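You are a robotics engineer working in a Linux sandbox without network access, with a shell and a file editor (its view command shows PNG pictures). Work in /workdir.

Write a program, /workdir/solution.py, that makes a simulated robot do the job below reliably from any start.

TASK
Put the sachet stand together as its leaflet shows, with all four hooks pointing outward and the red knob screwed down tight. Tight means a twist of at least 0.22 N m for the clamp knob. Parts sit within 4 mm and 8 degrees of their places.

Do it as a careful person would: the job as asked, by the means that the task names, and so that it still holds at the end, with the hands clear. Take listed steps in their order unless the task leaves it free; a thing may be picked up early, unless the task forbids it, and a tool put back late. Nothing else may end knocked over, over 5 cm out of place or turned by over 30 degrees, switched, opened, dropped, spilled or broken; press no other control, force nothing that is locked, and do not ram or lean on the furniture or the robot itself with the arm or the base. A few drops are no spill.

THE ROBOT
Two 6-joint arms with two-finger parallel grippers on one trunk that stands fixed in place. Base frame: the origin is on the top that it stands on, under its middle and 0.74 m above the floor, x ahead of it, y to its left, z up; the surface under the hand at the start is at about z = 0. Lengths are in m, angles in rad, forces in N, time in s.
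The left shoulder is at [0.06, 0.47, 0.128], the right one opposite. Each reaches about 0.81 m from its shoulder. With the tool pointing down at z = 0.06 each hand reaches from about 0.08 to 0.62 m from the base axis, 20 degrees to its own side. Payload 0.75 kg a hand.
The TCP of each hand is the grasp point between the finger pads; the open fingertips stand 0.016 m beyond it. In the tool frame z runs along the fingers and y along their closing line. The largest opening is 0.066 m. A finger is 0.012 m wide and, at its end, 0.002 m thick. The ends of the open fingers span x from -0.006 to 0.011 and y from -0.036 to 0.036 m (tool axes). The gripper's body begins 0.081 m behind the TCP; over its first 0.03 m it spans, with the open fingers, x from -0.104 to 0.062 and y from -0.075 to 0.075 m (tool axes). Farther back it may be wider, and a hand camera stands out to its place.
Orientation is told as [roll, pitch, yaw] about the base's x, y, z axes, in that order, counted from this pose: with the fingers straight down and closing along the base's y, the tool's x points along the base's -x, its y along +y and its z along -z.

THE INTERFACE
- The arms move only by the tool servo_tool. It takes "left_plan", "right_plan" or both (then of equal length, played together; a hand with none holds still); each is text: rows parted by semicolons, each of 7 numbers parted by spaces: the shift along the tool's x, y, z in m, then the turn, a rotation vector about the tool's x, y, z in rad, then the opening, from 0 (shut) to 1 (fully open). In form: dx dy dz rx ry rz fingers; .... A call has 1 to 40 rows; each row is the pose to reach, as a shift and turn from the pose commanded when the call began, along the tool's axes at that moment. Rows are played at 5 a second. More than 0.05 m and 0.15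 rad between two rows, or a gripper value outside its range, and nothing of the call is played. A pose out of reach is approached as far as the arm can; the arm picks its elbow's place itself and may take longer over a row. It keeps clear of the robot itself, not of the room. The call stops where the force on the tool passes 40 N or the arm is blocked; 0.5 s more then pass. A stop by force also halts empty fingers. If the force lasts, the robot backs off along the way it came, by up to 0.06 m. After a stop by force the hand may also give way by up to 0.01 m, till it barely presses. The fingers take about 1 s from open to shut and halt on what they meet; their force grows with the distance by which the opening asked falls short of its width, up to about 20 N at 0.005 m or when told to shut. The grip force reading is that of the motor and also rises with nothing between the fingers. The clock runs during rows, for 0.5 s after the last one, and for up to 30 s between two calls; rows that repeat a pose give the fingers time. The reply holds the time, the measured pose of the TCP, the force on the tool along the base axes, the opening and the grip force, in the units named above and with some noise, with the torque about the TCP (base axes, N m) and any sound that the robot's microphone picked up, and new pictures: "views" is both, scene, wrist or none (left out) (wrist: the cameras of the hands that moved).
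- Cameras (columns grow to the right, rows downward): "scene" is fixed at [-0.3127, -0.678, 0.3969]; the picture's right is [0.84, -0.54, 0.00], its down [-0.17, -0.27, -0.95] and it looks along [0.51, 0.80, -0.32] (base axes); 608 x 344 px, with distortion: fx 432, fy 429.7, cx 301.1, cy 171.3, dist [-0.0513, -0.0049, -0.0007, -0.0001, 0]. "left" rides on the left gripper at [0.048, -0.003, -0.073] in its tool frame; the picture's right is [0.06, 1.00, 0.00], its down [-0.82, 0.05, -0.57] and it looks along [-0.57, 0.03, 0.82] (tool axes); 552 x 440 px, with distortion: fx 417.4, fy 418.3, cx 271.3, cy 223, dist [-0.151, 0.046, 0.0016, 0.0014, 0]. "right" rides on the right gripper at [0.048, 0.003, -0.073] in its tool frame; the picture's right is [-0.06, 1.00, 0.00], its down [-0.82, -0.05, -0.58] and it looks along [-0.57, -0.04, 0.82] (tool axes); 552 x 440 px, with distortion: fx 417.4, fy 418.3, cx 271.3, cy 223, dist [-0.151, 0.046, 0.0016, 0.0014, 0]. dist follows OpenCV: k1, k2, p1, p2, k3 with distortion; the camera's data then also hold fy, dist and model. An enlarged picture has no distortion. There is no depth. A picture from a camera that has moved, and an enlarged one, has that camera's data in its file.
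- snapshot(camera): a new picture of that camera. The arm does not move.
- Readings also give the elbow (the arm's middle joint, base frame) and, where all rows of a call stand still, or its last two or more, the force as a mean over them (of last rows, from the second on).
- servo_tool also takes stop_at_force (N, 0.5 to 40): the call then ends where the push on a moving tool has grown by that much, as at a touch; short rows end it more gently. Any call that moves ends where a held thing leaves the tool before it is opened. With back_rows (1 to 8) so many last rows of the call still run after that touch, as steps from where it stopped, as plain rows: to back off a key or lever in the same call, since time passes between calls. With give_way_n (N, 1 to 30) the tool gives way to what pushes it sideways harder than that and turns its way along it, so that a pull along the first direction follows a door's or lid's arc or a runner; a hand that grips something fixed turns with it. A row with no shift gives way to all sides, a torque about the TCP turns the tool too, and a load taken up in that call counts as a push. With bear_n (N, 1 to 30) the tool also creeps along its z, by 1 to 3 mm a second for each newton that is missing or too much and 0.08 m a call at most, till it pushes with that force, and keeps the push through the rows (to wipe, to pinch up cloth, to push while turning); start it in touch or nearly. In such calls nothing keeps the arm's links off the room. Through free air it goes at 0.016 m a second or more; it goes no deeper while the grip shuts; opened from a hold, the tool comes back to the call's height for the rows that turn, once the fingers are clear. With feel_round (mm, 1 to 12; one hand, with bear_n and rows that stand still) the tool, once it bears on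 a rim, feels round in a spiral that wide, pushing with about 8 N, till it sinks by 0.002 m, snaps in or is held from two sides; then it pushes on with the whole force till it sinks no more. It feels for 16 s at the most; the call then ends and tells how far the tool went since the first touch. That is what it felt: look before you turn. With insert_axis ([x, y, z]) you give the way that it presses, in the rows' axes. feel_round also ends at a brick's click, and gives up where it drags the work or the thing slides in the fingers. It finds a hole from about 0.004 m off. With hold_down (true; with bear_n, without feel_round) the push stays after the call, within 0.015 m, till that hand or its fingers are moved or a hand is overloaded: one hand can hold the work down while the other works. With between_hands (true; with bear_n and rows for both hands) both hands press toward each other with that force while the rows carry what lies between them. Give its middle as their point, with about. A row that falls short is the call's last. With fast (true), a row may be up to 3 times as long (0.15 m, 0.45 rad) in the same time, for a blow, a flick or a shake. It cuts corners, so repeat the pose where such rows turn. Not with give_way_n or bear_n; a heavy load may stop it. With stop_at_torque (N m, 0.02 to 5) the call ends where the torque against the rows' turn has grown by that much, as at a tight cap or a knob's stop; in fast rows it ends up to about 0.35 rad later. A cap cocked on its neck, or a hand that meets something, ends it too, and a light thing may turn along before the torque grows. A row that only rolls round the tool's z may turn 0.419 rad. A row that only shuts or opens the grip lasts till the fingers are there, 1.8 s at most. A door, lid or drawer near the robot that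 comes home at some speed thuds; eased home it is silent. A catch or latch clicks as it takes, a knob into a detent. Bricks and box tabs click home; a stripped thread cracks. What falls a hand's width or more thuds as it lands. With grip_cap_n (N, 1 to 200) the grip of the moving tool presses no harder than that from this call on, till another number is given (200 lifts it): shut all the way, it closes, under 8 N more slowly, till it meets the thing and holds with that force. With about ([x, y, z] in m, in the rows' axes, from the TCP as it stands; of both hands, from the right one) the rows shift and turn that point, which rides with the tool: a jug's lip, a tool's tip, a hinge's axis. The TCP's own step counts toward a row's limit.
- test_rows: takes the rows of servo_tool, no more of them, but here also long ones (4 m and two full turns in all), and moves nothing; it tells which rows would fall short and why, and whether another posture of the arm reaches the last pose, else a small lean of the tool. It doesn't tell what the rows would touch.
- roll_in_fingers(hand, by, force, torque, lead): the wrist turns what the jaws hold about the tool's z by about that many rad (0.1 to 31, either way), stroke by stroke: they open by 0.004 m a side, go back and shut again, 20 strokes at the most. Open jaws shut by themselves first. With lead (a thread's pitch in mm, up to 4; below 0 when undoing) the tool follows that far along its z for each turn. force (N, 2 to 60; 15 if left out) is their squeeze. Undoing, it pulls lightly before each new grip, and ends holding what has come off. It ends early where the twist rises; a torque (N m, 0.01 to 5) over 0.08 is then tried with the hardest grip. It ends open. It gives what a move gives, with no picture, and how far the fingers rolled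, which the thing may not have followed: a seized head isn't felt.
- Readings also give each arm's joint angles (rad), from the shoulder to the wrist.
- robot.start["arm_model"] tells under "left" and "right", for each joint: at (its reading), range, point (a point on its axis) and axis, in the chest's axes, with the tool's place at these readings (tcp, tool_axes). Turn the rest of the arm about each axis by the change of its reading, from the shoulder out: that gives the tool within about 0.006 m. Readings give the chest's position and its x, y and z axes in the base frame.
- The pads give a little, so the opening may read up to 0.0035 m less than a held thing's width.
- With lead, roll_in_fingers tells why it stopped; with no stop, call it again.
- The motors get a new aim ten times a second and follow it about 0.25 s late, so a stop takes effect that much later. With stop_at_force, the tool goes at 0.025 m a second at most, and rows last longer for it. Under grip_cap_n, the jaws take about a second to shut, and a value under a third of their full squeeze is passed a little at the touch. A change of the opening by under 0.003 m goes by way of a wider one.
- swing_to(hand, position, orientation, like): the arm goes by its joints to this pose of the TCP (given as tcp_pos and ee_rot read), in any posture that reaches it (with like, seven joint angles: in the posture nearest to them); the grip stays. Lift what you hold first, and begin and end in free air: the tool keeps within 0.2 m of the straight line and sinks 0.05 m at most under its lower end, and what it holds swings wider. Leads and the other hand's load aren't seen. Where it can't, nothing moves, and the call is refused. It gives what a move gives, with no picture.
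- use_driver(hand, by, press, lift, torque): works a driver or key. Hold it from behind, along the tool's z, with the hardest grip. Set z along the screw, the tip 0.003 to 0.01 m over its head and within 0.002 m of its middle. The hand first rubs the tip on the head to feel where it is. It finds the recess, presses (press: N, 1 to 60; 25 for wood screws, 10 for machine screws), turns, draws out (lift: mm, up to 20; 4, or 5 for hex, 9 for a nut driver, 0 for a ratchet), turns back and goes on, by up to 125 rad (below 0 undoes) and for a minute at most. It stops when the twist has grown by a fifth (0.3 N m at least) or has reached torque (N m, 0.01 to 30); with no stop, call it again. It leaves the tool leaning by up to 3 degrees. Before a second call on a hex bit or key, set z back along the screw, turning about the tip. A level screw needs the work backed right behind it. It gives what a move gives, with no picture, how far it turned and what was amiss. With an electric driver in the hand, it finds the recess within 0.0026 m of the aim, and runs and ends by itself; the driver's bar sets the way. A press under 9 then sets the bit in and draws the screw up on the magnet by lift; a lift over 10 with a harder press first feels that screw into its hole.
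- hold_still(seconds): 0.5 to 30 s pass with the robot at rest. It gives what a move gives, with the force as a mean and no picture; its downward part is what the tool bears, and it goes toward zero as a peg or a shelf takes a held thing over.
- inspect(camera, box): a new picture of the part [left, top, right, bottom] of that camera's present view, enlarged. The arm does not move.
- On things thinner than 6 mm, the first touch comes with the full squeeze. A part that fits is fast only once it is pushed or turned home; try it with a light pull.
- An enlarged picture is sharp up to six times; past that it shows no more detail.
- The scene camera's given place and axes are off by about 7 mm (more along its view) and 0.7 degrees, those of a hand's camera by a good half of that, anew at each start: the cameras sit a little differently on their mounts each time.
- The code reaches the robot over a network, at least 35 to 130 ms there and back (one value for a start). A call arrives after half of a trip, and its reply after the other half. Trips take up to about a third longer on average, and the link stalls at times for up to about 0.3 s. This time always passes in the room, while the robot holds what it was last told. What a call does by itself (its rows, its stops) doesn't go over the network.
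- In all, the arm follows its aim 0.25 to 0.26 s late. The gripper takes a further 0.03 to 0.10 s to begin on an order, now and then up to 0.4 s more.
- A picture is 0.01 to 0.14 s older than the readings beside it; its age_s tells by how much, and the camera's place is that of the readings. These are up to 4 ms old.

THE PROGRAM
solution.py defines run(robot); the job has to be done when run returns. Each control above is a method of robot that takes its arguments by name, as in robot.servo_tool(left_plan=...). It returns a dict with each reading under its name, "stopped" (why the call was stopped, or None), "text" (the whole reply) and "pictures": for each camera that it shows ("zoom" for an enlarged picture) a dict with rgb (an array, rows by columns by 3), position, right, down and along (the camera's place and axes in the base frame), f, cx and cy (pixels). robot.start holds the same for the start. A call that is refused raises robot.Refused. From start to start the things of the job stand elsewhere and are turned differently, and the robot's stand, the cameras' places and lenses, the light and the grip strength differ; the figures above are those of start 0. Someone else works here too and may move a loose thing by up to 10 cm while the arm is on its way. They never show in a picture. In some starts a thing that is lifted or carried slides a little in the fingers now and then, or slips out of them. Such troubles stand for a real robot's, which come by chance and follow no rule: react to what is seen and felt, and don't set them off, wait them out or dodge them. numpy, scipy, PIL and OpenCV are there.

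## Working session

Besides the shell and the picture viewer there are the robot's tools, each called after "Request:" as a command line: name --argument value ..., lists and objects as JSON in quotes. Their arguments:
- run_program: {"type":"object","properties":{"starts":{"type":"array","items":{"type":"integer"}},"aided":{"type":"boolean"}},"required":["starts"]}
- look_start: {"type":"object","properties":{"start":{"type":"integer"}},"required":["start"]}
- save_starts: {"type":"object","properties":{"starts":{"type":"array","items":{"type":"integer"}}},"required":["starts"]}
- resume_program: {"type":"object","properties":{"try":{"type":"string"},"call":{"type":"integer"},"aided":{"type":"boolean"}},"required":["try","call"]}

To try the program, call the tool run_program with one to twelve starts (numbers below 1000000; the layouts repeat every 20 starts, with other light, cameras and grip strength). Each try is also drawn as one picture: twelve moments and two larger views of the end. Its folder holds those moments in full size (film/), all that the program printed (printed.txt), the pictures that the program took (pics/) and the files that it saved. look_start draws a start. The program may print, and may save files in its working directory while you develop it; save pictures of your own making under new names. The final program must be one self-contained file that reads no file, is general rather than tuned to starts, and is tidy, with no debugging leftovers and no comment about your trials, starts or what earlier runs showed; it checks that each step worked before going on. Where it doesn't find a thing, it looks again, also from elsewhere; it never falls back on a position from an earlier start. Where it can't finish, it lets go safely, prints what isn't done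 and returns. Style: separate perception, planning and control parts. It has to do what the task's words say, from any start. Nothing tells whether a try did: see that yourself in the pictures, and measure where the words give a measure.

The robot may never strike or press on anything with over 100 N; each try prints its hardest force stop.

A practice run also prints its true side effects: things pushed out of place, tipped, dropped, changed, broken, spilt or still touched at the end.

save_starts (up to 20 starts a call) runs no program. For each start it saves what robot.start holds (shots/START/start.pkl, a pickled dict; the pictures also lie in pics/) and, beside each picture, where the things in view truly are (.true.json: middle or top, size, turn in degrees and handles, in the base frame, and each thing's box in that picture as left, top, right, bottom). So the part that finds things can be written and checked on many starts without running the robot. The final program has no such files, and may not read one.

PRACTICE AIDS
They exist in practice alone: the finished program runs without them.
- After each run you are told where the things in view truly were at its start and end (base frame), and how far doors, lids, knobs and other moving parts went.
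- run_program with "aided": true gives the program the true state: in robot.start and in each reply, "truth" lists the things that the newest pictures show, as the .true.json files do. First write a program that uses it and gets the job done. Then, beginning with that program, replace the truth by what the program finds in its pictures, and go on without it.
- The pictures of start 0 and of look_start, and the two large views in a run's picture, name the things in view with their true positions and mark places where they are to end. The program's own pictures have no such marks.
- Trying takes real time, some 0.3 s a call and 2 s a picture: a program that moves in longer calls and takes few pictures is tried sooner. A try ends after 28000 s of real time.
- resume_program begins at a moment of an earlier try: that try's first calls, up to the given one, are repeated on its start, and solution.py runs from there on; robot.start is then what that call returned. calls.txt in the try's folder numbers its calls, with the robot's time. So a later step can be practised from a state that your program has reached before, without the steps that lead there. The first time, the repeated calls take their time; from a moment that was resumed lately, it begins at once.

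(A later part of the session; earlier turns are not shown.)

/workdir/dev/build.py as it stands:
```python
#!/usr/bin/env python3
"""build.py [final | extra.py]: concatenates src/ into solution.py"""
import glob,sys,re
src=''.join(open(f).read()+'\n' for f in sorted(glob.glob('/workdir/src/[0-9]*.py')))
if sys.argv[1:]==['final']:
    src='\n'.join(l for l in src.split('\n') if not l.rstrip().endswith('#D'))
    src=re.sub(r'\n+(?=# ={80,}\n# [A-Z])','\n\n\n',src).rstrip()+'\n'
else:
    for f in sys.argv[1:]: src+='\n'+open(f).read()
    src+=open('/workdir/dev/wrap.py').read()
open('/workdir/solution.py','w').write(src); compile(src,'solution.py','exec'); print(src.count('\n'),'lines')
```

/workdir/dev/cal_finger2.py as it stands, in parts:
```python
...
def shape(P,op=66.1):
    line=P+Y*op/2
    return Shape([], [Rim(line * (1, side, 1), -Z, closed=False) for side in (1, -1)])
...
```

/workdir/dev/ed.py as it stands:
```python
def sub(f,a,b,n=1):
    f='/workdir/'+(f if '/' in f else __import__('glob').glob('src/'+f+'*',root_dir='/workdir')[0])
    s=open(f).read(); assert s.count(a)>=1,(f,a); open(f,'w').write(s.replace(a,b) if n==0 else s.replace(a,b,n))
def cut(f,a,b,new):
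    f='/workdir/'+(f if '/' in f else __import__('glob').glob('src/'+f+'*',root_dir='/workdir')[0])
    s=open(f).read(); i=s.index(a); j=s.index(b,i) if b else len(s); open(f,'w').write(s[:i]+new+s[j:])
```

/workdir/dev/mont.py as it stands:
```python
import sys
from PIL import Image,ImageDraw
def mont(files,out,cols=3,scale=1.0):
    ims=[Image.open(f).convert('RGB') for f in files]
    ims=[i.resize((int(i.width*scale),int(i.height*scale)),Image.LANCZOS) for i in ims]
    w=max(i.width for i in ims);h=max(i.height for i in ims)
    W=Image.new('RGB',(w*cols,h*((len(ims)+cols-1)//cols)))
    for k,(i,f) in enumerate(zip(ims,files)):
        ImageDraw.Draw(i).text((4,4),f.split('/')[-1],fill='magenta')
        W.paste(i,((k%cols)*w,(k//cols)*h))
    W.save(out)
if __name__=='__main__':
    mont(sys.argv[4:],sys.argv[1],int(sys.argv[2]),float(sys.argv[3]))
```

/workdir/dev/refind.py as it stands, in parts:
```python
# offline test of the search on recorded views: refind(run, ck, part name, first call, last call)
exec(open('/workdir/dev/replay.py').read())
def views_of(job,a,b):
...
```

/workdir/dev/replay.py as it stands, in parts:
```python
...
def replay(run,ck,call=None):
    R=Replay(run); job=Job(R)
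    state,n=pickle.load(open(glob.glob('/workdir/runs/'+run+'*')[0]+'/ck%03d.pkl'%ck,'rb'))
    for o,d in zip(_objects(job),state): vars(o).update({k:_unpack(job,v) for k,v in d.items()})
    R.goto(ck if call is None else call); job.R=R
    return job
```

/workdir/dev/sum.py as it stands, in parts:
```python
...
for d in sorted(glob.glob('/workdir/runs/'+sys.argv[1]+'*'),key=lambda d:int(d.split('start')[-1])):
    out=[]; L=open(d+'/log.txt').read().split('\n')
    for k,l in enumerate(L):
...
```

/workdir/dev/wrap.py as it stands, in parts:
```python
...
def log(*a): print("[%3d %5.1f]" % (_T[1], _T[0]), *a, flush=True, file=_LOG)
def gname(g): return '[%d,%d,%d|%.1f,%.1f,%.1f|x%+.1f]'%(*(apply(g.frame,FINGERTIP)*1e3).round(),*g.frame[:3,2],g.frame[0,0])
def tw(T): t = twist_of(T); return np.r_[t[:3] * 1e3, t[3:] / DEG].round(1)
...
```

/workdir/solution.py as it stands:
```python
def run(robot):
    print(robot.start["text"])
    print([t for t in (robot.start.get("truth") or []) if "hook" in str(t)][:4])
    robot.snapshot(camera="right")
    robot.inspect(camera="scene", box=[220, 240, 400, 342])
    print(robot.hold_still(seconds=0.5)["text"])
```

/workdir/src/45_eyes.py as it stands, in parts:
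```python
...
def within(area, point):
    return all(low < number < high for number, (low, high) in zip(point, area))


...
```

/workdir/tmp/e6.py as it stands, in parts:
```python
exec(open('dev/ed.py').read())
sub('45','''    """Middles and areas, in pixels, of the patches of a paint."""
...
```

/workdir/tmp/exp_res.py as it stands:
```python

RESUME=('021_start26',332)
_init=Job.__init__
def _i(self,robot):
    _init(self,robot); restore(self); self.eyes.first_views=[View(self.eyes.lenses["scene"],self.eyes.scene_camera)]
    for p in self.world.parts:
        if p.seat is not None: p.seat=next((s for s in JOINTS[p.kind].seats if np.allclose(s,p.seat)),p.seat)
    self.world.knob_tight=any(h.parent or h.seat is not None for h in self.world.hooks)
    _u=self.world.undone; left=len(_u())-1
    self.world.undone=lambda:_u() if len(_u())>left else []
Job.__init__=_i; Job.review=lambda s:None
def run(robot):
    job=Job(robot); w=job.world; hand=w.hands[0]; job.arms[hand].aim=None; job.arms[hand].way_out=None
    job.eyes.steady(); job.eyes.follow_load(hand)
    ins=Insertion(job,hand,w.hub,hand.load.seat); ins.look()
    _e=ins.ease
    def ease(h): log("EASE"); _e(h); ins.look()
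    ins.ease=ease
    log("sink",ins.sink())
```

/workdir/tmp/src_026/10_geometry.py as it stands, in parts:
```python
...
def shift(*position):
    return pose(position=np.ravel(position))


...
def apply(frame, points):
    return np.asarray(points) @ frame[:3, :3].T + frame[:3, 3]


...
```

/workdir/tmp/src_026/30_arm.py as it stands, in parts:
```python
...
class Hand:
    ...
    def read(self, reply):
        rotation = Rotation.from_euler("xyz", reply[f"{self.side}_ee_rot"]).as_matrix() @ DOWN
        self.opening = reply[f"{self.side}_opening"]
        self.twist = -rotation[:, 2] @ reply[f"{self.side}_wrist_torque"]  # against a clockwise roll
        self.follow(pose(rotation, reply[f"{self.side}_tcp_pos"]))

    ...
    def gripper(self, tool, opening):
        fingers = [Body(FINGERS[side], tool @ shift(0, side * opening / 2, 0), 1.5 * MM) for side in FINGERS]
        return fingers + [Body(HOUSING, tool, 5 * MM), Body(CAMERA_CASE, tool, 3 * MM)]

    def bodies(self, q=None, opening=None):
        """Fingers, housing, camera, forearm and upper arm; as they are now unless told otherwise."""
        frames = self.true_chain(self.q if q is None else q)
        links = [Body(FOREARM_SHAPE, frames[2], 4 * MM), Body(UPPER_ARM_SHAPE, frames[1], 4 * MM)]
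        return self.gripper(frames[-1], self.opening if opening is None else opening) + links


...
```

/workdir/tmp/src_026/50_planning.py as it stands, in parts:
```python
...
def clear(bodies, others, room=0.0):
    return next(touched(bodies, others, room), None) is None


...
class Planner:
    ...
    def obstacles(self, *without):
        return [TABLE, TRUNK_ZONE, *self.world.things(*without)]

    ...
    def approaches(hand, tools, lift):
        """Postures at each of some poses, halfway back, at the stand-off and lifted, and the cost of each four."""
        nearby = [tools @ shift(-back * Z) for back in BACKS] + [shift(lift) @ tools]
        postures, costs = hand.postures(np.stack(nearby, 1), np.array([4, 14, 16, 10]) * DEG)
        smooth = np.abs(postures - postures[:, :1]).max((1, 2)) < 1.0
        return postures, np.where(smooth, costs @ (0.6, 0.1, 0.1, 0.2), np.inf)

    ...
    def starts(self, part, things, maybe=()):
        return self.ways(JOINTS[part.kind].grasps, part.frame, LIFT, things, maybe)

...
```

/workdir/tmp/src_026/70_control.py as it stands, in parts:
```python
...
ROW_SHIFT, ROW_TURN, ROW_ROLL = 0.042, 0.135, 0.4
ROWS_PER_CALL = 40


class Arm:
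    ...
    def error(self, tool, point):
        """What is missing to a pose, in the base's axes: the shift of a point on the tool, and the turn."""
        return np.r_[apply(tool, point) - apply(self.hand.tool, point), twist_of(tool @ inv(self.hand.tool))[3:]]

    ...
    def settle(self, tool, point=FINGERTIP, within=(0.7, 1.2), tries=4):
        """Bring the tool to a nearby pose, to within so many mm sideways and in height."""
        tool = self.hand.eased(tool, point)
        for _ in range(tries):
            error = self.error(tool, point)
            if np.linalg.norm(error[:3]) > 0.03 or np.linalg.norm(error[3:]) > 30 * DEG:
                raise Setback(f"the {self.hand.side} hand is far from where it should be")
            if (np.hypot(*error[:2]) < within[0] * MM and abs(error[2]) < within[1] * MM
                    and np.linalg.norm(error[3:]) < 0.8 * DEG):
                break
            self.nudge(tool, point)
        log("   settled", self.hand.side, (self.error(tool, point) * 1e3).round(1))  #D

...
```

```bash
cd /workdir && python3 dev/build.py >/dev/null; ls runs/029_start107/pics | tail; P=runs/029_start107/pics; python3 dev/mont.py tmp/a.png 2 1.3 runs/027_start107/pics/475_right.png $(ls $P/*right.png | tail -1) $(ls $P/*zoom.png | tail -1); cat src/50_planning* | sed -n 1,330p
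```

```text
481_right.json
481_right.png
482_zoom.json
482_zoom.png

# ======================================================================================
# Planning: grasps and seats
# ======================================================================================

ROD_ROLLS = (0, 30, -30, 65, -65, 90, -90, 115, -115, 150, -150, 180)  # sides from which a hook's rod is taken


class Grasp:
    """The tool's pose in a part's axes. The pads meet the part at point, depth from their ends; all in mm."""

    def __init__(self, point, approach, closing, width, cost=0.0, fitting=True, depth=4.0, spare=7.0):
        axes = np.c_[np.cross(closing, approach), closing, approach]
        self.frame = pose(axes, np.multiply(point, MM)) @ shift(depth * MM * Z - FINGERTIP)
        self.width, self.opening = width * MM, (width + 2 * spare) * MM
        self.cost, self.fitting = cost, fitting  # only a fitting grasp serves to build the part in

    def grips(self, opening):
        return max(self.width - 5 * MM, EMPTY_OPENING) < opening < self.width + 4 * MM


def leaning(approach, towards, degrees):
    """An approach whose tail is tipped towards a direction."""
    return approach * np.cos(degrees * DEG) - towards * np.sin(degrees * DEG)


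def post_grasps():
    leans = (0, 20, -20, 40, -40, 65, -65, 90, -90)
    for quarter, lean, height in itertools.product(QUARTERS, leans, (116, 80, 50, 20)):
        side, closing = quarter[:3, 0], quarter[:3, 1]
        if height > 100 or abs(lean) > 50:
            cost = abs(lean - 10) / 100 + abs(height - 116) / 200
            yield Grasp((0, 0, height), leaning(-Z, side, lean), closing, 16, cost, height > 60, 8 - abs(lean) / 25, 9)


def hub_grasps():
    for quarter, lean, sign in itertools.product(QUARTERS, (0, 15, 30, 45, 70), (1, -1)):
        arm, closing = quarter[:3, 0], quarter[:3, 1]
        yield Grasp(30 * arm, leaning(-Z, arm, lean), sign * closing, 24, lean / 100, depth=4 - lean / 20)


def knob_grasps():
    for yaw in (np.arange(8) + 0.5) * 45 * DEG:
        side, closing = turn(Z, yaw)[:3, :2].T
        yield Grasp(37 * Z - FINGERTIP[0] / MM * side, -Z, closing, 34.3, depth=7, spare=9)
        for lean in (25, -25, 50, -50, 90, -90):
            yield Grasp(37 * Z, leaning(-Z, side, lean), closing, 34.3, 0.5, False, 5)
        for lean in (0, 25, -25, 50, -50, 90, -90):
            yield Grasp(12 * Z, leaning(Z, side, lean), closing, 21.6, abs(lean) / 200, False, 6)


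def hook_grasps():
    for sign in (1, -1):
        for lean in (-30, 0, 15, 30, 45):
            yield Grasp((0, 0, 11), leaning(-Z, X, lean), sign * Y, 14, 0.3 * (sign < 0), depth=5, spare=5)
        for roll, lean, x in itertools.product(ROD_ROLLS, (-25, 0, 20, 40), (24, 62)):
            top, closing = turn(X, roll * DEG)[:3, 2], turn(X, roll * DEG)[:3, 1]
            if x > 50 or lean >= 0:
                slanted = roll % 90 != 0
                cost = 0.3 + ((sign > 0) if x < 50 else 0.4 * (sign < 0)) + 0.5 * slanted + abs(lean) / 100
                yield Grasp((x, 0, 8), leaning(-top, X, lean), sign * closing, 4, cost, x < 50,
                            depth=3 - abs(lean) / 22, spare=7 - 2 * slanted)


class Joint:
    """How a kind of part is built in: its poses on its parent, and the way there in its own axes."""

    def __init__(self, grasps, seats, entry, seated, tip=0.0, aside=0.0):
        self.grasps, self.seats = list(grasps), seats
        self.entry = entry  # height over the seat at which the part first meets its parent
        self.seated = seated * MM  # the most that it may seem to stand above its seat
        self.tip = tip * Z  # the point that leads the way
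        self.hover = np.array([aside, 0, entry + 0.012])
        self.start = np.array([aside / 10, 0, entry + 0.0035])


JOINTS = {
    POST: Joint(post_grasps(), [shift(SOCKET_FLOOR * Z) @ quarter for quarter in QUARTERS],
                SOCKET_TOP - SOCKET_FLOOR, 3.5),
    HUB: Joint(hub_grasps(), [shift((POST_SHOULDER + HUB_HALF) * Z) @ quarter for quarter in QUARTERS],
               POST_LENGTH - POST_SHOULDER, 3.5, -HUB_HALF),
    KNOB: Joint(knob_grasps(), [shift((HUB_HALF + THREAD_LENGTH) * Z) @ quarter for quarter in QUARTERS[::2]],
                POST_LENGTH - POST_SHOULDER - 2 * HUB_HALF - THREAD_LENGTH, 2.0),
    HOOK: Joint(hook_grasps(), [quarter @ shift(SLOT_RADIUS, 0, HUB_HALF) for quarter in QUARTERS],
                TAB_LENGTH, 2.5, -TAB_LENGTH, 0.008),
}


# ======================================================================================
# Planning: who takes what, and by which way
# ======================================================================================

STAND_OFF = 0.06  # from where a hand looks at a thing before it takes it
BACKS = (0, STAND_OFF / 2, STAND_OFF)  # where an approach is checked
LIFT = 0.035 * Z
TRANSIT_ROOM = 0.018
CLUTTER_HEIGHT = 0.05  # of whatever else may lie on the table
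HANDOVER_COST, RELAY_COST = 4.0, 6.0


def apart(a, b, room):
    room += a.margin + b.margin
    for one, other in ((a, b), (b, a)):
        into = inv(other.frame) @ one.frame
        centre = apply(into, one.shape.centre)
        solids = [solid for solid in other.shape.solids if solid.gap(centre) < one.shape.radius + room]
        if not solids:
            return True
        points = apply(into, one.shape.probes)
        if any(solid.gap(points).min() < room for solid in solids):
            return False
    return True


def touched(bodies, others, room=0.0):
    """Yield those of the others that come nearer than room to one of the bodies."""
    if others:
        (here, sizes), (there, other_sizes) = (
            (np.array([body.centre for body in group]), np.array([body.shape.radius + body.margin for body in group]))
            for group in (bodies, others))
        near = np.linalg.norm(there[:, None] - here, axis=2) < other_sizes[:, None] + sizes + room
        for other, row in zip(others, near):
            if any(close and not apart(body, other, room) for body, close in zip(bodies, row)):
                yield other


def clear(bodies, others, room=0.0):
    return next(touched(bodies, others, room), None) is None


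def cheapest(choices):
    """The entry of least cost, which comes first in each; None if all cost infinitely much."""
    return min((choice for choice in choices if choice[0] < np.inf), key=lambda choice: choice[0], default=None)


def by_cost(costs):
    return sorted(costs.items(), key=lambda item: item[1])


def random_frames(count, low, high, rotation_vectors):
    frames = np.tile(IDENTITY, (count, 1, 1))
    frames[:, :3, :3], frames[:, :3, 3] = rotations(rotation_vectors), RANDOM.uniform(low, high, (count, 3))
    return frames


class Planner:
    """A way is a hand with a grasp."""

    def __init__(self, world):
        self.world = world
        self.doubts = {}  # what is added to the cost of ways that have failed
        self.daring = 0.0  # by how much the usual room around the hands is cut where nothing else works

    def doubt(self, hand, grasp):
        self.doubts[hand, grasp] = 2 * self.doubts.get((hand, grasp), 0) + 1.5

    def dead_end(self, reason):
        """The trouble to report where there is no way; the next attempt keeps less room, while there is any to give."""
        self.daring += MM
        return Setback(reason) if self.daring < 4.5 * MM else Impasse(reason)

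    def obstacles(self, *without):
        return [TABLE, TRUNK_ZONE, *self.world.things(*without)]

    @staticmethod
    def approaches(hand, tools, lift):
        """Postures at each of some poses, halfway back, at the stand-off and lifted, and the cost of each four."""
        nearby = [tools @ shift(-back * Z) for back in BACKS] + [shift(lift) @ tools]
        postures, costs = hand.postures(np.stack(nearby, 1), np.array([4, 14, 16, 10]) * DEG)
        smooth = np.abs(postures - postures[:, :1]).max((1, 2)) < 1.0
        return postures, np.where(smooth, costs @ (0.6, 0.1, 0.1, 0.2), np.inf)

    def hindrance(self, hand, postures, grasp, things, maybe=(), slack=0.0):
        """Cost of the things near an approach, and which of the things that may be there are in its way."""
        blockers, slack = set(), slack + self.daring
        for k, q in enumerate(postures):
            bodies = hand.bodies(q, FULL_OPENING if k == 2 else grasp.opening)
            fingers = bodies[:2] + (hand.bodies(q, grasp.width)[:2] if k in (0, 3) else [])
            for group, room in ((fingers, -1.5 * MM - slack), (bodies[2:], -slack)):
                if not clear(group, things, room):
                    return np.inf, blockers
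                blockers.update(touched(group, [thing for thing in maybe if thing not in blockers], room))
        opened, shut = (hand.bodies(postures[0], opening) for opening in (grasp.opening, grasp.width))
        upright = [thing for thing in things if thing not in (TABLE, self.world.board)]
        fingers_free, arm_free = clear(opened[:2] + shut[:2], upright, MM), clear(shut[2:], things, 6 * MM)
        return 0.6 * (not fingers_free) + 0.4 * (not arm_free), blockers

    def ways(self, grasps, frame, lift, things, maybe=()):
        """The ways of holding a part at a pose, each with its cost and its blockers."""
        found = {}
        for hand in self.world.hands:
            tools = frame @ np.array([grasp.frame for grasp in grasps])
            for grasp, postures, cost in zip(grasps, *self.approaches(hand, tools, lift)):
                if cost < np.inf:
                    more, blockers = self.hindrance(hand, postures, grasp, things, maybe)
                    if more < np.inf:
                        found[hand, grasp] = cost + more + grasp.cost + self.doubts.get((hand, grasp), 0), blockers
        return found

    def starts(self, part, things, maybe=()):
        return self.ways(JOINTS[part.kind].grasps, part.frame, LIFT, things, maybe)

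    def finishes(self, kind, goal, things, maybe=()):
        joint = JOINTS[kind]
        grasps = [grasp for grasp in joint.grasps if grasp.fitting]
        return self.ways(grasps, goal, goal[:3, :3] @ joint.hover, things, maybe)

    def final_costs(self, part, goals):
        """For each way that can take a part to one of the goals, what that costs."""
        costs = {}
        for goal in goals:
            for way, (cost, _) in self.finishes(part.kind, goal, self.obstacles(part)).items():
                costs[way] = min(cost, costs.get(way, np.inf))
        return costs

    @functools.lru_cache(maxsize=None)
    def compatible(self, giving, taking):
        """Whether a hand can come to one grasp while the other hand is at another, and whether that one can leave."""
        gripper = self.world.hands[0].gripper
        return all(clear(gripper(moving.frame @ shift(-back * Z), moving.opening),
                         gripper(still.frame, still.width), MM)
                   for moving, still in ((taking, giving), (giving, taking)) for back in BACKS)

    @functools.lru_cache(maxsize=None)
    def stations(self, hand):
        """Random poses between the arms that a hand can take, with the postures and the costs of their approaches."""
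        count = 12000
        tools = random_frames(count, (0.14, -0.22, 0.15), (0.4, 0.22, 0.38), Rotation.random(count, RANDOM).as_rotvec())
        postures, costs = self.approaches(hand, tools, 0 * Z)
        return [column[np.isfinite(costs)] for column in (tools, postures, costs + 4 * tools[:, 2, 3])]

    def station(self, giver, kind, grip, grasp, things, tries):
        """A pose in which a giver can offer its load to a grasp of the other hand, or None."""
        taker, (tools, giving, costs) = self.world.other(giver), self.stations(giver)
        taking, more = self.approaches(taker, tools @ grip @ grasp.frame, 0 * Z)
        for k in np.argsort(costs + more)[:min(tries, np.isfinite(more).sum())]:
            near, far = ([giver.bodies(giving[k, i], 0.02), taker.bodies(taking[k, i], FULL_OPENING)] for i in (0, 2))
            if (clear(near[0][2:], near[1][2:], 0.012) and clear(near[0], far[1]) and clear(near[1][2:], far[0])
                    and clear([Body(kind.shape, tools[k] @ grip), *sum(near + far, [])], things, 0.025)):
                return tools[k]
        return None

    @functools.lru_cache(maxsize=None)
    def can_pass(self, kind, giver, giving, taking):
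        world = self.world
        things = [TABLE, TRUNK_ZONE, world.leaflet, *world.stand()]
        things += [Body(HOOK.shape, world.hub.frame @ seat) for seat in JOINTS[HOOK].seats if kind is HOOK]
        return (self.compatible(giving, taking)
                and self.station(giver, kind, inv(giving.frame), taking, things, 80) is not None)

    def onward(self, kind, way, finishes, limit=np.inf):
        """Cost of getting a part from a way to its seat: straight, through the other hand or by the table."""
        best = min(finishes.get(way, np.inf), RELAY_COST + min(finishes.values(), default=np.inf))
        for (hand, grasp), cost in by_cost(finishes):
            if cost + HANDOVER_COST >= min(best, limit):
                break
            if hand is not way[0] and self.can_pass(kind, *way, grasp):
                return cost + HANDOVER_COST
        return best

    def best_start(self, kind, starts, finishes):
        """The least cost of the whole trip, and the way in which it begins."""
        best = min(((cost + finishes[way], way) for way, cost in starts.items() if way in finishes),
                   key=lambda choice: choice[0], default=(np.inf, None))
        for way, cost in by_cost(starts)[:25]:
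            total = cost + self.onward(kind, way, finishes, best[0] - cost)
            if total < best[0]:
                best = total, way
        return best

    def next_pick(self, parts, goals):
        """The part to take next, the way and the index of its goal, so that the parts after it stay within reach."""
        things = self.obstacles(*parts)
        seated = [Body(parts[0].shape, goal) for goal in goals]
        maybe = [*parts, *seated] if len(parts) > 1 else []
        others = {body: [other for other in maybe if other is not body] for body in (*parts, *seated)}
        ways = {part: self.starts(part, things, others[part]) for part in parts}
        ways.update({body: self.finishes(parts[0].kind, body.frame, things, others[body]) for body in seated})

        @functools.lru_cache(maxsize=None)
        def rest(loose, free):
            if not loose:
                return 0.0,
            present, choices = loose | set(seated) - free, []
            for part, body in itertools.product(sorted(loose, key=parts.index), sorted(free, key=seated.index)):
                starts, finishes = ({way: cost for way, (cost, blockers) in ways[end].items()
                                     if not blockers & present - {part}} for end in (part, body))
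                cost, way = self.best_start(part.kind, starts, finishes)
                if way:
                    later = rest(loose - {part}, free - {body}) or [50 * len(loose)]
                    choices.append((1.05 * cost + later[0], part, way, seated.index(body)))
            return cheapest(choices)

        choice = rest(frozenset(parts), frozenset(seated))
        if not choice:
            raise self.dead_end(f"no hand can take the {parts[0].kind.name} to its place")
        log("plan", round(choice[0], 1), choice[1].kind.name, choice[2][0].side, gname(choice[2][1]), "goal", choice[3])  #D
        return choice[1:]

    def placing(self, hand, goals):
        """Index of the goal that suits a hand's present hold best, or None if it suits none."""
        hover, things = JOINTS[hand.load.kind].hover, self.obstacles(hand.load)
        choices = []
        for k, goal in enumerate(goals if hand.grasp.fitting else []):
            (postures,), (cost,) = self.approaches(hand, (goal @ inv(hand.grip))[None], goal[:3, :3] @ hover)
            if cost < np.inf:
                choices.append((cost + self.hindrance(hand, postures, hand.grasp, things, slack=2.5 * MM)[0], k))
        best = cheapest(choices)

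    def screwing(self):
        """The way that suits best for turning the knob where it is."""
        knob = self.world.knob
        best = cheapest((cost, way) for way, (cost, _) in self.finishes(KNOB, knob.frame, self.obstacles(knob)).items())
        if not best:
            raise self.dead_end("no hand can reach the knob")
        return best[1]

    def meeting(self, giver, finishes):
        """The taker's grasp and the giver's pose for passing a part from hand to hand, or None."""
        for (hand, grasp), _ in by_cost(finishes):
            if hand is not giver and self.compatible(giver.grasp, grasp):
                tool = self.station(giver, giver.load.kind, giver.grip, grasp, self.obstacles(giver.load), 400)
                if tool is not None:
                    return grasp, tool
        return None

    def resting_place(self, hand, finishes, drop):
        """Where a load is to rest, when let go from drop above, so that it is safe and can best be taken further."""
        part, world, count = hand.load, self.world, 3000
```

View /workdir/tmp/a.png

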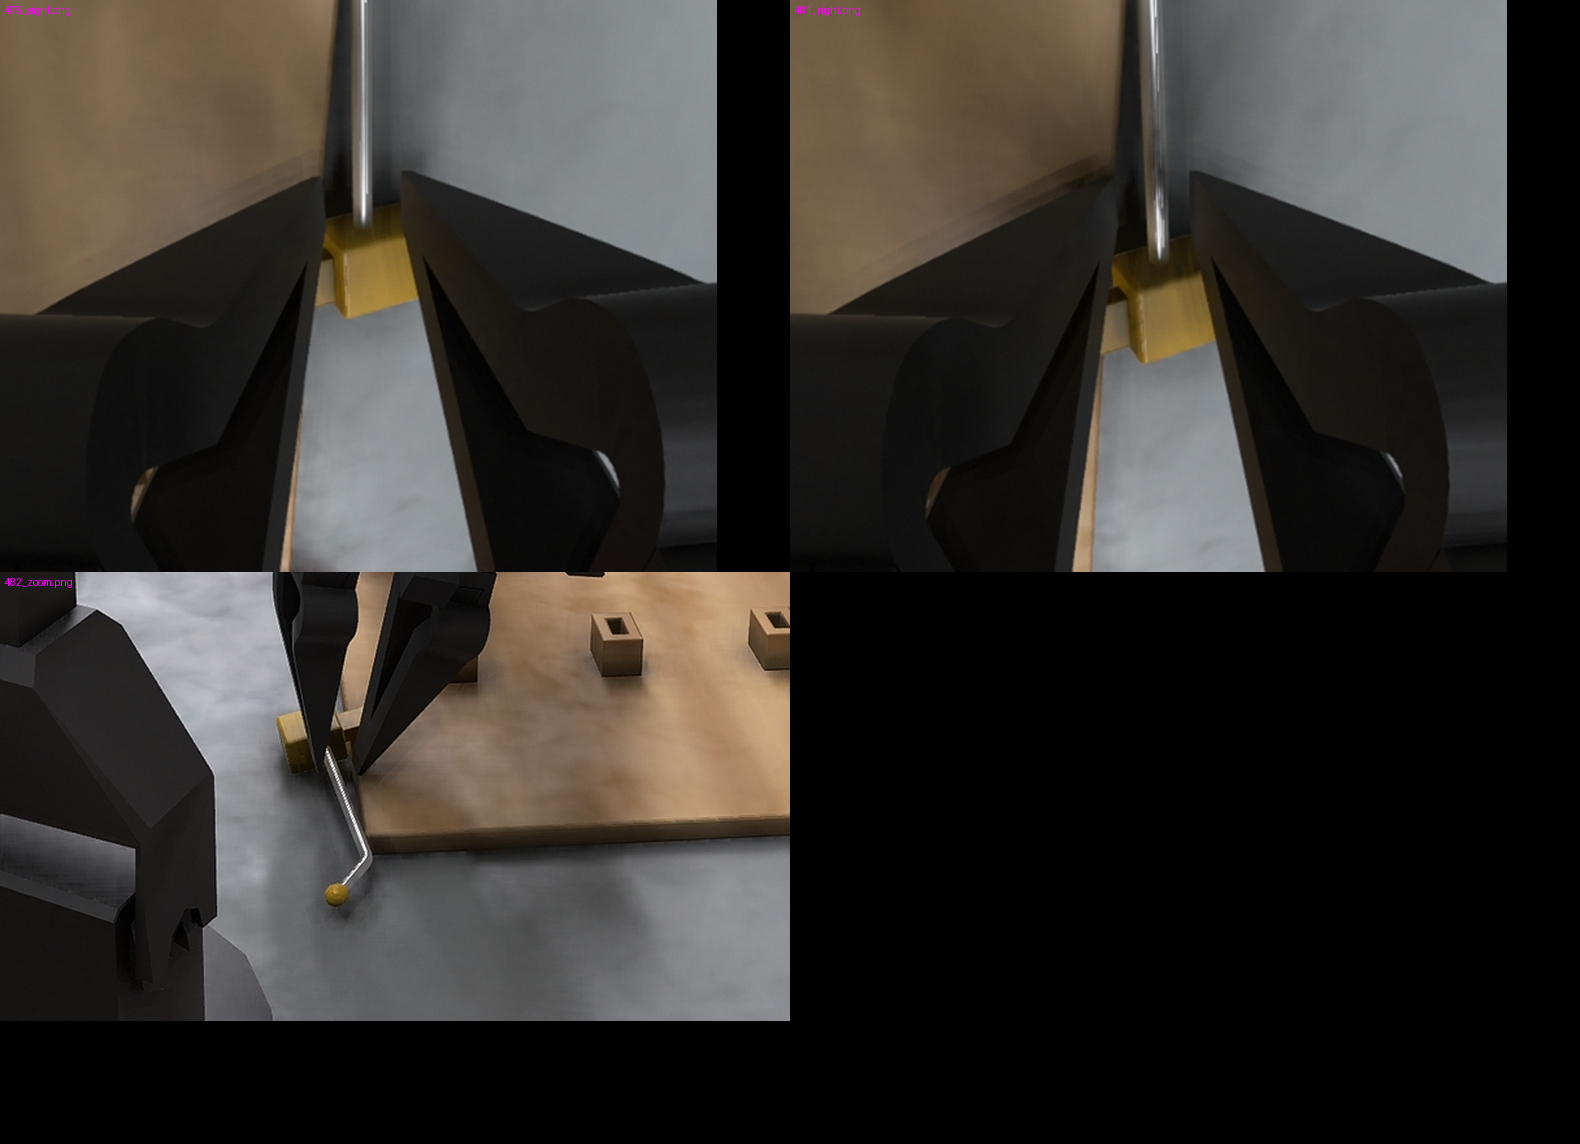

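```bash
cd /workdir && cat > tmp/r107.py <<'EOF'
exec(open('/workdir/dev/replay.py').read())
def room(w,hand,part,grasp):
    tool=part.frame@grasp.frame; out=[]
    for op in (grasp.opening,grasp.width):
        f=hand.gripper(tool,op)[:2]
        pts=np.vstack([apply(b.frame,b.shape.probes) for b in f])
        out.append(min(pts[:,2].min(), w.board.shape.solids[0].gap(apply(inv(w.board.frame),pts)).min()))
    return round(min(out)*1e3,1)
if len(sys.argv)>1:
    job=replay('028_start107',310); w=job.world; P=job.planner
    for part in w.hooks:
        print(tw(part.frame))
        if part.frame[0,3]<.17:
            for (h,g),(c,_) in sorted(P.starts(part,P.obstacles(part)).items(),key=lambda i:i[1][0])[:24]: print('  ',h.side,gname(g),round(c,2),g.fitting,room(w,h,part,g))
else:
  for d in sorted(glob.glob('/workdir/runs/02[168]_*')):
    run=os.path.basename(d); L=open(d+'/log.txt').read().split('\n'); s=run
    for l in L:
        if ' plan ' in l and l.startswith('['):
            ck=int(l[1:].split()[0]); t=l.split(' plan ')[1].split()
            if not os.path.exists(d+'/ck%03d.pkl'%ck): continue
            job=replay(run,ck); w=job.world; hand=w.hands[t[2]=='right']
            kind={'post':POST,'hub':HUB,'knob':KNOB,'hook':HOOK}[t[1]]
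            g=next(g for g in JOINTS[kind].grasps if gname(g)==t[3])
            nxt=min(int(f[-7:-4]) for f in glob.glob(d+'/ck*.pkl') if int(f[-7:-4])>ck); 
            w2=replay(run,nxt).world
            idx=[k for k,p in enumerate(w2.parts) if any(h.load is p for h in w2.hands)]
            if not idx or w.parts[idx[0]].frame is None: s+=' %s:fail'%t[1]; continue
            C=job.R.C; fz=max(C[k][2][hand.side+'_force'][2] for k in range(ck+1,nxt) if isinstance(C[k][2],dict) and hand.side+'_force' in C[k][2])
            r=room(w,hand,w.parts[idx[0]],g)
            if r<20: s+=' %s:%.1f/%dN'%(t[1][:2],r,fz)
    print(s,flush=True)
EOF
python3 tmp/r107.py a; python3 tmp/r107.py
```

```text
[ 426.7 -196.5   15.8   72.8   64.2   64.3]
[ 353.7 -200.6   16.1   63.7  -78.6  -78. ]
[ 157.1 -218.7   11.4   83.2  -69.3  -59.7]
   right [24,-3,8|0.0,-1.0,-0.0|x+1.0] 0.61 True -1.0
   right [24,-3,9|0.0,-0.9,0.4|x+1.0] 1.03 True -0.8
   right [24,-3,7|0.0,-0.9,-0.4|x+1.0] 1.31 True 1.1
   right [23,-2,9|-0.3,-0.9,0.4|x+0.9] 1.44 True -0.5
   right [62,-3,7|0.0,-0.9,-0.4|x-1.0] 1.65 False -0.9
   right [62,-3,7|0.0,-0.9,-0.4|x+1.0] 1.91 False -1.0
   right [23,-1,8|-0.6,-0.7,0.3|x+0.8] 1.97 True -0.8
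   right [24,-3,9|0.0,-0.9,0.4|x-1.0] 2.12 True -0.8
   right [23,-2,7|-0.3,-0.9,-0.4|x+0.9] 2.13 True 0.7
   right [24,-3,7|0.0,-0.9,-0.4|x-1.0] 2.44 True 1.1
   right [23,-2,9|-0.3,-0.9,0.4|x-0.9] 2.49 True -0.5
   right [24,-3,8|0.0,-1.0,-0.0|x-1.0] 2.65 True -1.0
[ 205.4 -304.     8.    76.7   59.7   69.3]
021_start23 hu:4.5/4N ho:1.4/6N ho:19.1/5N ho:4.2/4N ho:2.9/4N
021_start25 hu:4.6/2N ho:4.8/5N ho:3.9/7N ho:4.5/1N ho:3.6/5N
021_start26 hu:4.7/5N ho:1.2/5N ho:4.2/5N ho:3.3/4N ho:4.1/4N ho:11.9/4N
021_start30 hu:4.1/4N ho:4.4/4N ho:4.7/2N ho:12.0/5N
021_start31 hu:5.9/9N ho:3.7/6N ho:2.9/4N ho:4.1/5N ho:2.8/3N
021_start37 hu:4.2/4N ho:3.7/2N ho:-0.6/13N ho:3.3/3N ho:12.1/5N ho:19.9/8N
021_start38 hu:4.4/12N ho:3.1/3N ho:3.4/0N ho:18.9/7N ho:2.5/3N
021_start39 hu:4.6/4N knob:fail ho:3.6/3N ho:-0.4/12N ho:8.3/5N
026_start40 post:fail hu:3.9/9N hub:fail hu:4.6/9N ho:3.9/3N ho:3.7/9N ho:18.6/4N
026_start41 hu:4.0/4N ho:1.9/6N ho:1.0/8N ho:5.0/3N ho:0.9/13N
026_start42 hu:4.7/6N ho:0.9/16N hook:fail hook:fail ho:1.5/9N ho:1.5/7N ho:14.3/6N
026_start44 hu:4.8/6N ho:4.8/6N ho:0.2/13N ho:3.6/2N ho:18.2/5N
026_start47 hu:3.7/9N ho:4.4/6N ho:5.4/5N ho:3.2/4N ho:-0.5/6N ho:3.8/2N
026_start48 hu:5.7/5N ho:4.6/3N ho:12.6/5N hook:fail hook:fail hook:fail ho:3.5/5N ho:-0.1/6N
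026_start49 hu:3.6/3N ho:4.6/4N ho:1.0/11N ho:1.4/4N ho:2.8/2N
026_start52 hu:4.4/6N knob:fail ho:4.0/5N ho:12.4/2N ho:4.6/5N ho:3.3/3N
026_start53 hu:3.9/4N ho:4.5/5N ho:3.8/3N ho:12.1/8N
026_start54 hu:4.2/8N ho:4.6/5N ho:1.3/12N ho:4.0/5N ho:3.7/4N
026_start55 hu:6.7/8N ho:3.7/4N ho:2.0/4N ho:0.3/24N ho:16.6/4N
026_start56 hu:4.1/4N hook:fail ho:1.6/7N ho:5.2/3N ho:19.4/5N
028_start107 hu:4.3/10N ho:-1.0/5N ho:0.5/7N ho:3.8/4N ho:4.5/4N ho:4.0/5N
028_start108 hu:6.0/4N ho:4.6/4N ho:12.5/5N ho:5.5/4N ho:0.5/19N ho:3.7/7N
```

```bash
cd /workdir && cat > tmp/e7.py <<'EOF'
exec(open('dev/ed.py').read())
sub('50','''        upright = [thing for thing in things if thing not in (TABLE, self.world.board)]
        fingers_free, arm_free = clear(opened[:2] + shut[:2], upright, MM), clear(shut[2:], things, 6 * MM)
        return 0.6 * (not fingers_free) + 0.4 * (not arm_free), blockers
''','''        fingers, floors = opened[:2] + shut[:2], [TABLE, self.world.board]
        upright = [thing for thing in things if thing not in floors]
        worries = ((0.6, fingers, upright, 1), (0.4, shut[2:], things, 6), (0.5, fingers, floors, 3),
                   (0.9, fingers, floors, 1.5))
        return sum(cost for cost, group, near, room in worries if not clear(group, near, room * MM)), blockers
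''')
sub('30','''        self.twist = -rotation''','''        self.upthrust = reply[f"{self.side}_force"][2]
        self.twist = -rotation''')
sub('70','''ROWS_PER_CALL = 40
''','''ROWS_PER_CALL = 40
BEARING_FORCE = 20  # an upward force in N that is more than friction
''')
sub('70','''        """Bring the tool to a nearby pose, to within so many mm sideways and in height."""
''','''        """Bring the tool to a nearby pose, to within so many mm sideways and in height, unless it lands before."""
''')
sub('70','''            if (np.hypot(*error[:2]) < within[0] * MM and abs(error[2]) < within[1] * MM
''','''            if self.hand.upthrust > BEARING_FORCE:
                log("   bears", self.hand.upthrust, (error * 1e3).round(1))  #D
                tool = shift((0.5 * MM - error[2]) * Z) @ tool
            elif (np.hypot(*error[:2]) < within[0] * MM and abs(error[2]) < within[1] * MM
''')
sub('70','''                    and np.linalg.norm(error[3:]) < 0.8 * DEG):''','''                  and np.linalg.norm(error[3:]) < 0.8 * DEG):''')
EOF
python3 tmp/e7.py && python3 tmp/r107.py a | tail -14 | head -6; cat tmp/mkresume.py; grep -n "CHECKPOINT\|plan " runs/028_start107/log.txt | tail -14
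```

```text
[ 157.1 -218.7   11.4   83.2  -69.3  -59.7]
   right [24,-3,8|0.0,-1.0,-0.0|x+1.0] 2.01 True -1.0
   right [24,-3,9|0.0,-0.9,0.4|x+1.0] 2.43 True -0.8
   right [24,-3,7|0.0,-0.9,-0.4|x+1.0] 2.71 True 1.1
   right [23,-2,9|-0.3,-0.9,0.4|x+0.9] 2.84 True -0.5
   right [62,-3,7|0.0,-0.9,-0.4|x-1.0] 3.05 False -0.9
import sys
run,ck=sys.argv[1],int(sys.argv[2]); n=int(sys.argv[3]) if len(sys.argv)>3 else 1
open('/workdir/tmp/exp_res.py','w').write(f'''
RESUME=({run!r},{ck})
_init=Job.__init__
def _i(self,robot):
    _init(self,robot); restore(self); self.eyes.first_views=[View(self.eyes.lenses["scene"],self.eyes.scene_camera)]
    for p in self.world.parts:
        if p.seat is not None: p.seat=next((s for s in JOINTS[p.kind].seats if np.allclose(s,p.seat)),p.seat)
    self.world.knob_tight=any(h.parent or h.seat is not None for h in self.world.hooks)
    _u=self.world.undone; left=len(_u())-{n}
    self.world.undone=lambda:_u() if len(_u())>left else []
Job.__init__=_i; Job.review=lambda s:None
''')
311:[355 545.6] plan 16.6 hook left [23,-1,8|-0.6,-0.7,0.3|x+0.8] goal 0
322:[375 579.1] CHECKPOINT step
358:[404 640.1] CHECKPOINT step
359:[404 640.1] plan 12.1 hook right [61,-2,8|-0.3,-0.9,-0.0|x-0.9] goal 0
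370:[422 672.3] CHECKPOINT step
385:[448 712.8] CHECKPOINT step
421:[476 754.6] CHECKPOINT step
422:[476 754.6] plan 6.9 hook right [24,-3,8|0.0,-1.0,-0.0|x+1.0] goal 0
433:[496 781.6] CHECKPOINT step
439:[505 803.2] CHECKPOINT step
440:[505 803.2] plan 5.9 hook left [63,-2,8|0.4,-0.9,-0.0|x-0.9] goal 0
451:[526 835.2] CHECKPOINT step
466:[550 881.8] CHECKPOINT step
510:[585 938.7] CHECKPOINT step
```

```bash
cd /workdir && cat > tmp/r107b.py <<'EOF'
exec(open('/workdir/dev/replay.py').read())
job=replay('028_start107',310); w=job.world; P=job.planner
part=[p for p in w.hooks if p.frame[0,3]<.17][0]
for (h,g),(c,_) in sorted(P.starts(part,P.obstacles(part)).items(),key=lambda i:i[1][0])[:24]:
    (ps,),_=P.approaches(h,(part.frame@g.frame)[None],LIFT)
    f=h.bodies(ps[0],g.opening)[:2]+h.bodies(ps[0],g.width)[:2]
    r=[max([x for x in np.arange(-3,8,.25) if clear([b],[w.board,TABLE],(x+1.3)*MM)],default=-9) for b in f]
    print(h.side,gname(g),round(c,2),g.fitting,r, g.opening)
EOF
python3 tmp/r107b.py
```

```text
right [24,-3,8|0.0,-1.0,-0.0|x+1.0] 2.01 True [np.float64(2.0), np.float64(-2.5), np.float64(3.5), np.float64(1.0)] 0.018000000000000002
right [24,-3,9|0.0,-0.9,0.4|x+1.0] 2.43 True [np.float64(6.0), np.float64(-2.5), np.float64(4.75), np.float64(1.5)] 0.014
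right [24,-3,7|0.0,-0.9,-0.4|x+1.0] 2.71 True [np.float64(-0.5), np.float64(0.25), np.float64(2.5), np.float64(0.5)] 0.014
right [23,-2,9|-0.3,-0.9,0.4|x+0.9] 2.84 True [np.float64(5.25), np.float64(-2.25), np.float64(4.0), np.float64(0.0)] 0.014
right [62,-3,7|0.0,-0.9,-0.4|x-1.0] 3.05 False [np.float64(-1.0), np.float64(-2.0), np.float64(-2.5), np.float64(0.25)] 0.014
right [62,-3,7|0.0,-0.9,-0.4|x+1.0] 3.31 False [np.float64(-2.0), np.float64(-0.75), np.float64(0.75), np.float64(-2.75)] 0.014
right [23,-1,8|-0.6,-0.7,0.3|x+0.8] 3.37 True [np.float64(4.75), np.float64(-2.5), np.float64(3.5), np.float64(-2.0)] 0.014
right [24,-3,9|0.0,-0.9,0.4|x-1.0] 3.52 True [np.float64(-2.5), np.float64(6.0), np.float64(1.25), np.float64(4.75)] 0.014
right [23,-2,7|-0.3,-0.9,-0.4|x+0.9] 3.53 True [np.float64(-1.0), np.float64(-0.25), np.float64(2.0), np.float64(0.25)] 0.014
right [24,-3,7|0.0,-0.9,-0.4|x-1.0] 3.84 True [np.float64(0.25), np.float64(-0.5), np.float64(0.5), np.float64(2.5)] 0.014
right [23,-2,9|-0.3,-0.9,0.4|x-0.9] 3.89 True [np.float64(-2.25), np.float64(5.25), np.float64(-0.25), np.float64(4.0)] 0.014
right [24,-3,8|0.0,-1.0,-0.0|x-1.0] 4.05 True [np.float64(-2.5), np.float64(2.0), np.float64(1.0), np.float64(3.5)] 0.018000000000000002
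```

```bash
cd /workdir && cat > tmp/e7.py <<'EOF'
exec(open('dev/ed.py').read())
sub('50','''        worries = ((0.6, fingers, upright, 1), (0.4, shut[2:], things, 6), (0.5, fingers, floors, 3),
                   (0.9, fingers, floors, 1.5))
''','''        worries = [(0.6, fingers, upright, 1), (0.4, shut[2:], things, 6),  # cost, bodies, what they come near, in mm
                   (0.4, fingers, floors, 3), (0.5, fingers, floors, 1.5), (1.0, fingers, floors, 0)]
''')
EOF
python3 tmp/e7.py && python3 tmp/r107b.py | head -3 | cut -c1-60; python3 tmp/mkresume.py 028_start107 476 1; cat >> tmp/exp_res.py <<'EOF'
_settle=Arm.settle
def _s(self,tool,point=FINGERTIP,within=(0.7,1.2),tries=4):
    if within==(0.9,0.9) and tool[2,3]<0.05: tool=shift(-5*MM*Z)@tool; tries=4
    _settle(self,tool,point,within,tries); log("   upthrust",self.hand.upthrust)
Arm.settle=_s
EOF
python3 dev/build.py tmp/exp_res.py
```

```text
right [24,-3,7|0.0,-0.9,-0.4|x+1.0] 2.21 True [np.float64(-0
right [24,-3,8|0.0,-1.0,-0.0|x+1.0] 2.51 True [np.float64(2.
right [24,-3,9|0.0,-0.9,0.4|x+1.0] 2.93 True [np.float64(6.0
2501 lines
```

Request:
resume_program --try "028_start107" --call 476 --aided true

```text
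start 107: the program ran to its end; ended at 1034 s after 138 calls; force stops 0; side effects: none; picture: runs/030_start107/film.png
truly, at the start (base frame, m): stand foot middle [0.215, -0.003, 0.033], turned -54.0 degrees; square post middle [0.394, 0.095, 0.092], turned -90.0 degrees; cross hub middle [0.269, 0.186, 0.017], turned 52.0 degrees; display hook middle [0.214, -0.265, 0.014], turned 82.0 degrees; display hook middle [0.435, -0.159, 0.016], turned 82.0 degrees; display hook middle [0.339, -0.244, 0.016], turned -104.0 degrees; display hook middle [0.159, -0.262, 0.01], turned -82.0 degrees; clamp knob middle [0.417, 0.279, 0.024], turned -97.0 degrees; stand kit board middle [0.309, -0.035, 0.017], turned -90.0 degrees; stand leaflet middle [0.579, -0.035, 0.133], turned -90.0 degrees; yellow duster middle [0.364, 0.435, 0.014]
truly, at the end (base frame, m): stand foot middle [0.215, -0.003, 0.033], turned -54.0 degrees; square post middle [0.215, -0.003, 0.108], turned -54.0 degrees; cross hub middle [0.215, -0.003, 0.168], turned 34.0 degrees; display hook middle [0.153, 0.247, 0.008], turned 91.0 degrees; display hook middle [0.274, 0.037, 0.18], turned 34.0 degrees; display hook middle [0.255, -0.063, 0.18], turned -56.0 degrees; display hook middle [0.156, -0.044, 0.18], turned -145.0 degrees; clamp knob middle [0.215, -0.004, 0.199], turned -171.0 degrees; yellow duster middle [0.364, 0.435, 0.014]; red dishcloth middle [0.398, -0.514, 0.019]; stand kit board middle [0.309, -0.035, 0.017], turned -90.0 degrees
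```

```bash
cd /workdir && grep -v "study\|   fix" runs/030_start107/log.txt | cut -c1-170 | head -90
```

```text
[476   0.0] CHECKPOINT step
[476   0.0] plan 6.9 hook right [24,-3,8|0.0,-1.0,-0.0|x+1.0] goal 0
[482 765.0] follow hook [-0.1 -0.1 -0.2 -0.3  1.1 -1.2]
[486 771.2]    settled right [ 0.6  0.8 -0.8  2.9 -2.3 -0.4]
[486 771.2]    upthrust -2.9
[488 772.2] follow hook [ 1.1  0.2  0.  -0.2 -0.6  1.2]
[490 775.3]    settled right [ 0.1  0.3 -0.1  4.5  0.1  1.2]
[490 775.3]    upthrust 10.5
[491 776.5] closed right 2.7 4.0
[496 779.3] load hook [-0.8  0.3  0.5 -1.8 -1.7 -1. ]
[496 779.3] CHECKPOINT step
[496 779.3] pass on 34 None
[501 808.3] load hook [-0.4  0.   0.6  1.2  0.2 -0.1]
[502 811.2]    settled right [-0.3 -0.5  0.1  3.4 -1.6 -0.8]
[502 811.2]    upthrust 3.4
[505 816.6] CHECKPOINT step
[505 816.6] plan 7.3 hook right [63,-2,8|0.4,-0.9,-0.0|x-0.9] goal 0
[509 827.4] follow hook [ 0.2 -0.  -2.3  0.   0.6 -0.1]
[514 835.4]    settled right [-1.3 -0.2 -0.9 -2.   2.4  0.3]
[514 835.4]    upthrust -3.9
[516 836.5] follow hook [-1.3 -0.3 -1.2  0.3 -0.1 -1.9]
[521 843.5]    settled right [-1.8 -1.4 -3.2 -5.7  7.4  3.3]
[521 843.5]    upthrust 11.1
[522 844.7] closed right 2.5 4.0
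[527 848.0] load hook [-0.4  0.7 -0.3  0.5 -1.1  0.3]
[527 848.0] CHECKPOINT step
[527 848.0] pass on 34 None
[532 870.3] load hook [-0.3  0.6 -0.   0.1 -0.2 -1.3]
[535 876.8]    settled right [-1.3 -0.6 -4.3 -6.6  4.1  2.3]
[535 876.8]    upthrust -3.4
[538 884.4] CHECKPOINT step
[538 884.4] plan 6.9 hook left [62,-3,8|0.0,-1.0,-0.0|x-1.0] goal 0
[544 903.8] follow hook [ 1.  -0.1  1.5  0.1  2.1 -0.2]
[546 907.6]    settled left [ 0.2  0.7 -0.4  0.5  4.2  2.8]
[546 907.6]    upthrust 3.0
[548 908.7] follow hook [-1.  -0.3 -0.7  0.2 -2.7 -1.4]
[553 914.2]    settled left [-0.4  0.5 -2.2  3.7  2.2  4.7]
[553 914.2]    upthrust 10.8
[554 915.4] closed left 2.5 4.0
[559 918.4] load hook [-0.8 -0.2 -0.   1.1 -1.5 -1.2]
[559 918.4] CHECKPOINT step
[559 918.4] pass on 34 [24,1,5|0.0,0.5,-0.9|x+1.0]
[565 936.0] load hook [-1.   1.2  0.4 -1.1 -2.6  0.1]
[569 943.0] follow hook [-1.   0.1  0.   0.3 -0.3  0.2]
[572 948.0]    settled right [-0.2 -0.9 -1.4 -6.1  7.  -3.3]
[572 948.0]    upthrust -3.6
[574 949.0] follow hook [-0.6  0.   0.3  0.  -0.7 -0.4]
[575 950.8]    settled right [ 0.2  0.3 -0.4 -3.4 -5.  -1.9]
[575 950.8]    upthrust -6.8
[576 952.0] closed right 2.5 4.0
[582 956.3] load hook [-0.3  0.3  0.3 -0.5 -1.4  1.2]
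[584 962.9] CHECKPOINT step
[589 968.0] load hook [-1.6  0.   1.2 -0.1  0.5 -0.1]
[589 968.0] miss [10.7 -0.5 23.7] [-0.4 -0.9  0.2]
[592 979.9]    settled right [-0.1  0.  -0.8 -0.8 -0.5 -3. ]
[592 979.9]    upthrust 3.8
[596 981.0] load hook [ 0.1  0.  -0.2  0.1 -0.1  0. ]
[596 981.0] miss [ 0.5 -0.1 18.4] [-0.   0.1  0. ]
[601 991.1] load hook [ 0.1  0.1  0.9 -1.4  1.  -0.3]
[601 991.1] miss [-0.   0.3  8. ] [-1.4 -1.  -0.6]
[606 1005.7] load hook [-0.4 -0.2 -0.4 -1.1  0.   0.3]
[606 1005.7] miss [-0.7  0.2  0.5] [-0.7  0.7 -0.2]
[612 1018.9] seat hook [ 0.2 -0.1 -0.  -0.2  0.8  0.6]
[612 1018.9] CHECKPOINT step
[614 1034.3] cpu 107 s, pictures 47
```

```bash
cd /workdir && sed -i 's/shift(-5\*MM\*Z)@tool/shift(-14*MM*Z)@tool/' tmp/exp_res.py && echo "MOST_STEPS=1; Job.withdraw=lambda s:None" >> tmp/exp_res.py && python3 dev/build.py tmp/exp_res.py
```

```text
2502 lines
```

Request:
resume_program --try "028_start107" --call 476 --aided true

```text
start 107: the program ran to its end; ended at 782 s after 21 calls; force stops 0; side effects: hs hook2 is still touched; picture: runs/031_start107/film.png
truly, at the start (base frame, m): stand foot middle [0.215, -0.003, 0.033], turned -54.0 degrees; square post middle [0.394, 0.095, 0.092], turned -90.0 degrees; cross hub middle [0.269, 0.186, 0.017], turned 52.0 degrees; display hook middle [0.214, -0.265, 0.014], turned 82.0 degrees; display hook middle [0.435, -0.159, 0.016], turned 82.0 degrees; display hook middle [0.339, -0.244, 0.016], turned -104.0 degrees; display hook middle [0.159, -0.262, 0.01], turned -82.0 degrees; clamp knob middle [0.417, 0.279, 0.024], turned -97.0 degrees; stand kit board middle [0.309, -0.035, 0.017], turned -90.0 degrees; stand leaflet middle [0.579, -0.035, 0.133], turned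 -90.0 degrees; yellow duster middle [0.364, 0.435, 0.014]
truly, at the end (base frame, m): stand foot middle [0.215, -0.003, 0.033], turned -54.0 degrees; square post middle [0.215, -0.004, 0.108], turned -54.0 degrees; cross hub middle [0.215, -0.003, 0.168], turned 34.0 degrees; display hook middle [0.153, 0.247, 0.008], turned 91.0 degrees; display hook middle [0.274, 0.037, 0.18], turned 34.0 degrees; display hook middle [0.341, -0.245, 0.049], turned -102.0 degrees; display hook middle [0.156, -0.044, 0.18], turned -145.0 degrees; clamp knob middle [0.215, -0.004, 0.199], turned -172.0 degrees; stand kit board middle [0.309, -0.035, 0.017], turned -90.0 degrees; stand leaflet middle [0.579, -0.035, 0.133], turned -90.0 degrees; red dishcloth middle [0.398, -0.514, 0.019]; yellow duster middle [0.364, 0.435, 0.014]
Not done: hook not in place.
```

```bash
cd /workdir && grep -v "study\|   fix" runs/031_start107/log.txt | cut -c1-170 | head -40
```

```text
[476   0.0] CHECKPOINT step
[476   0.0] plan 6.9 hook right [24,-3,8|0.0,-1.0,-0.0|x+1.0] goal 0
[482 765.4] follow hook [ 0.2  0.  -0.3 -0.3  0.8 -1.2]
[484 768.7]    settled right [ 0.4  1.2  0.3  2.4 -2.   1.8]
[484 768.7]    upthrust 4.0
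[486 769.8] follow hook [ 0.5  0.3 -0.2  0.1 -0.3  1. ]
[488 773.5]    bears 25.6 [-0.6 -0.6 -9.1 -0.8  3.6  5.4]
[491 777.6]    settled right [-1.  -0.   0.4  1.8  1.9  6.4]
[491 777.6]    upthrust 5.6
[492 779.0] closed right 2.7 4.0
[497 781.9] load hook [-1.1  0.3  0.8 -1.8  0.  -0.9]
[497 781.9] cpu 4 s, pictures 8
```

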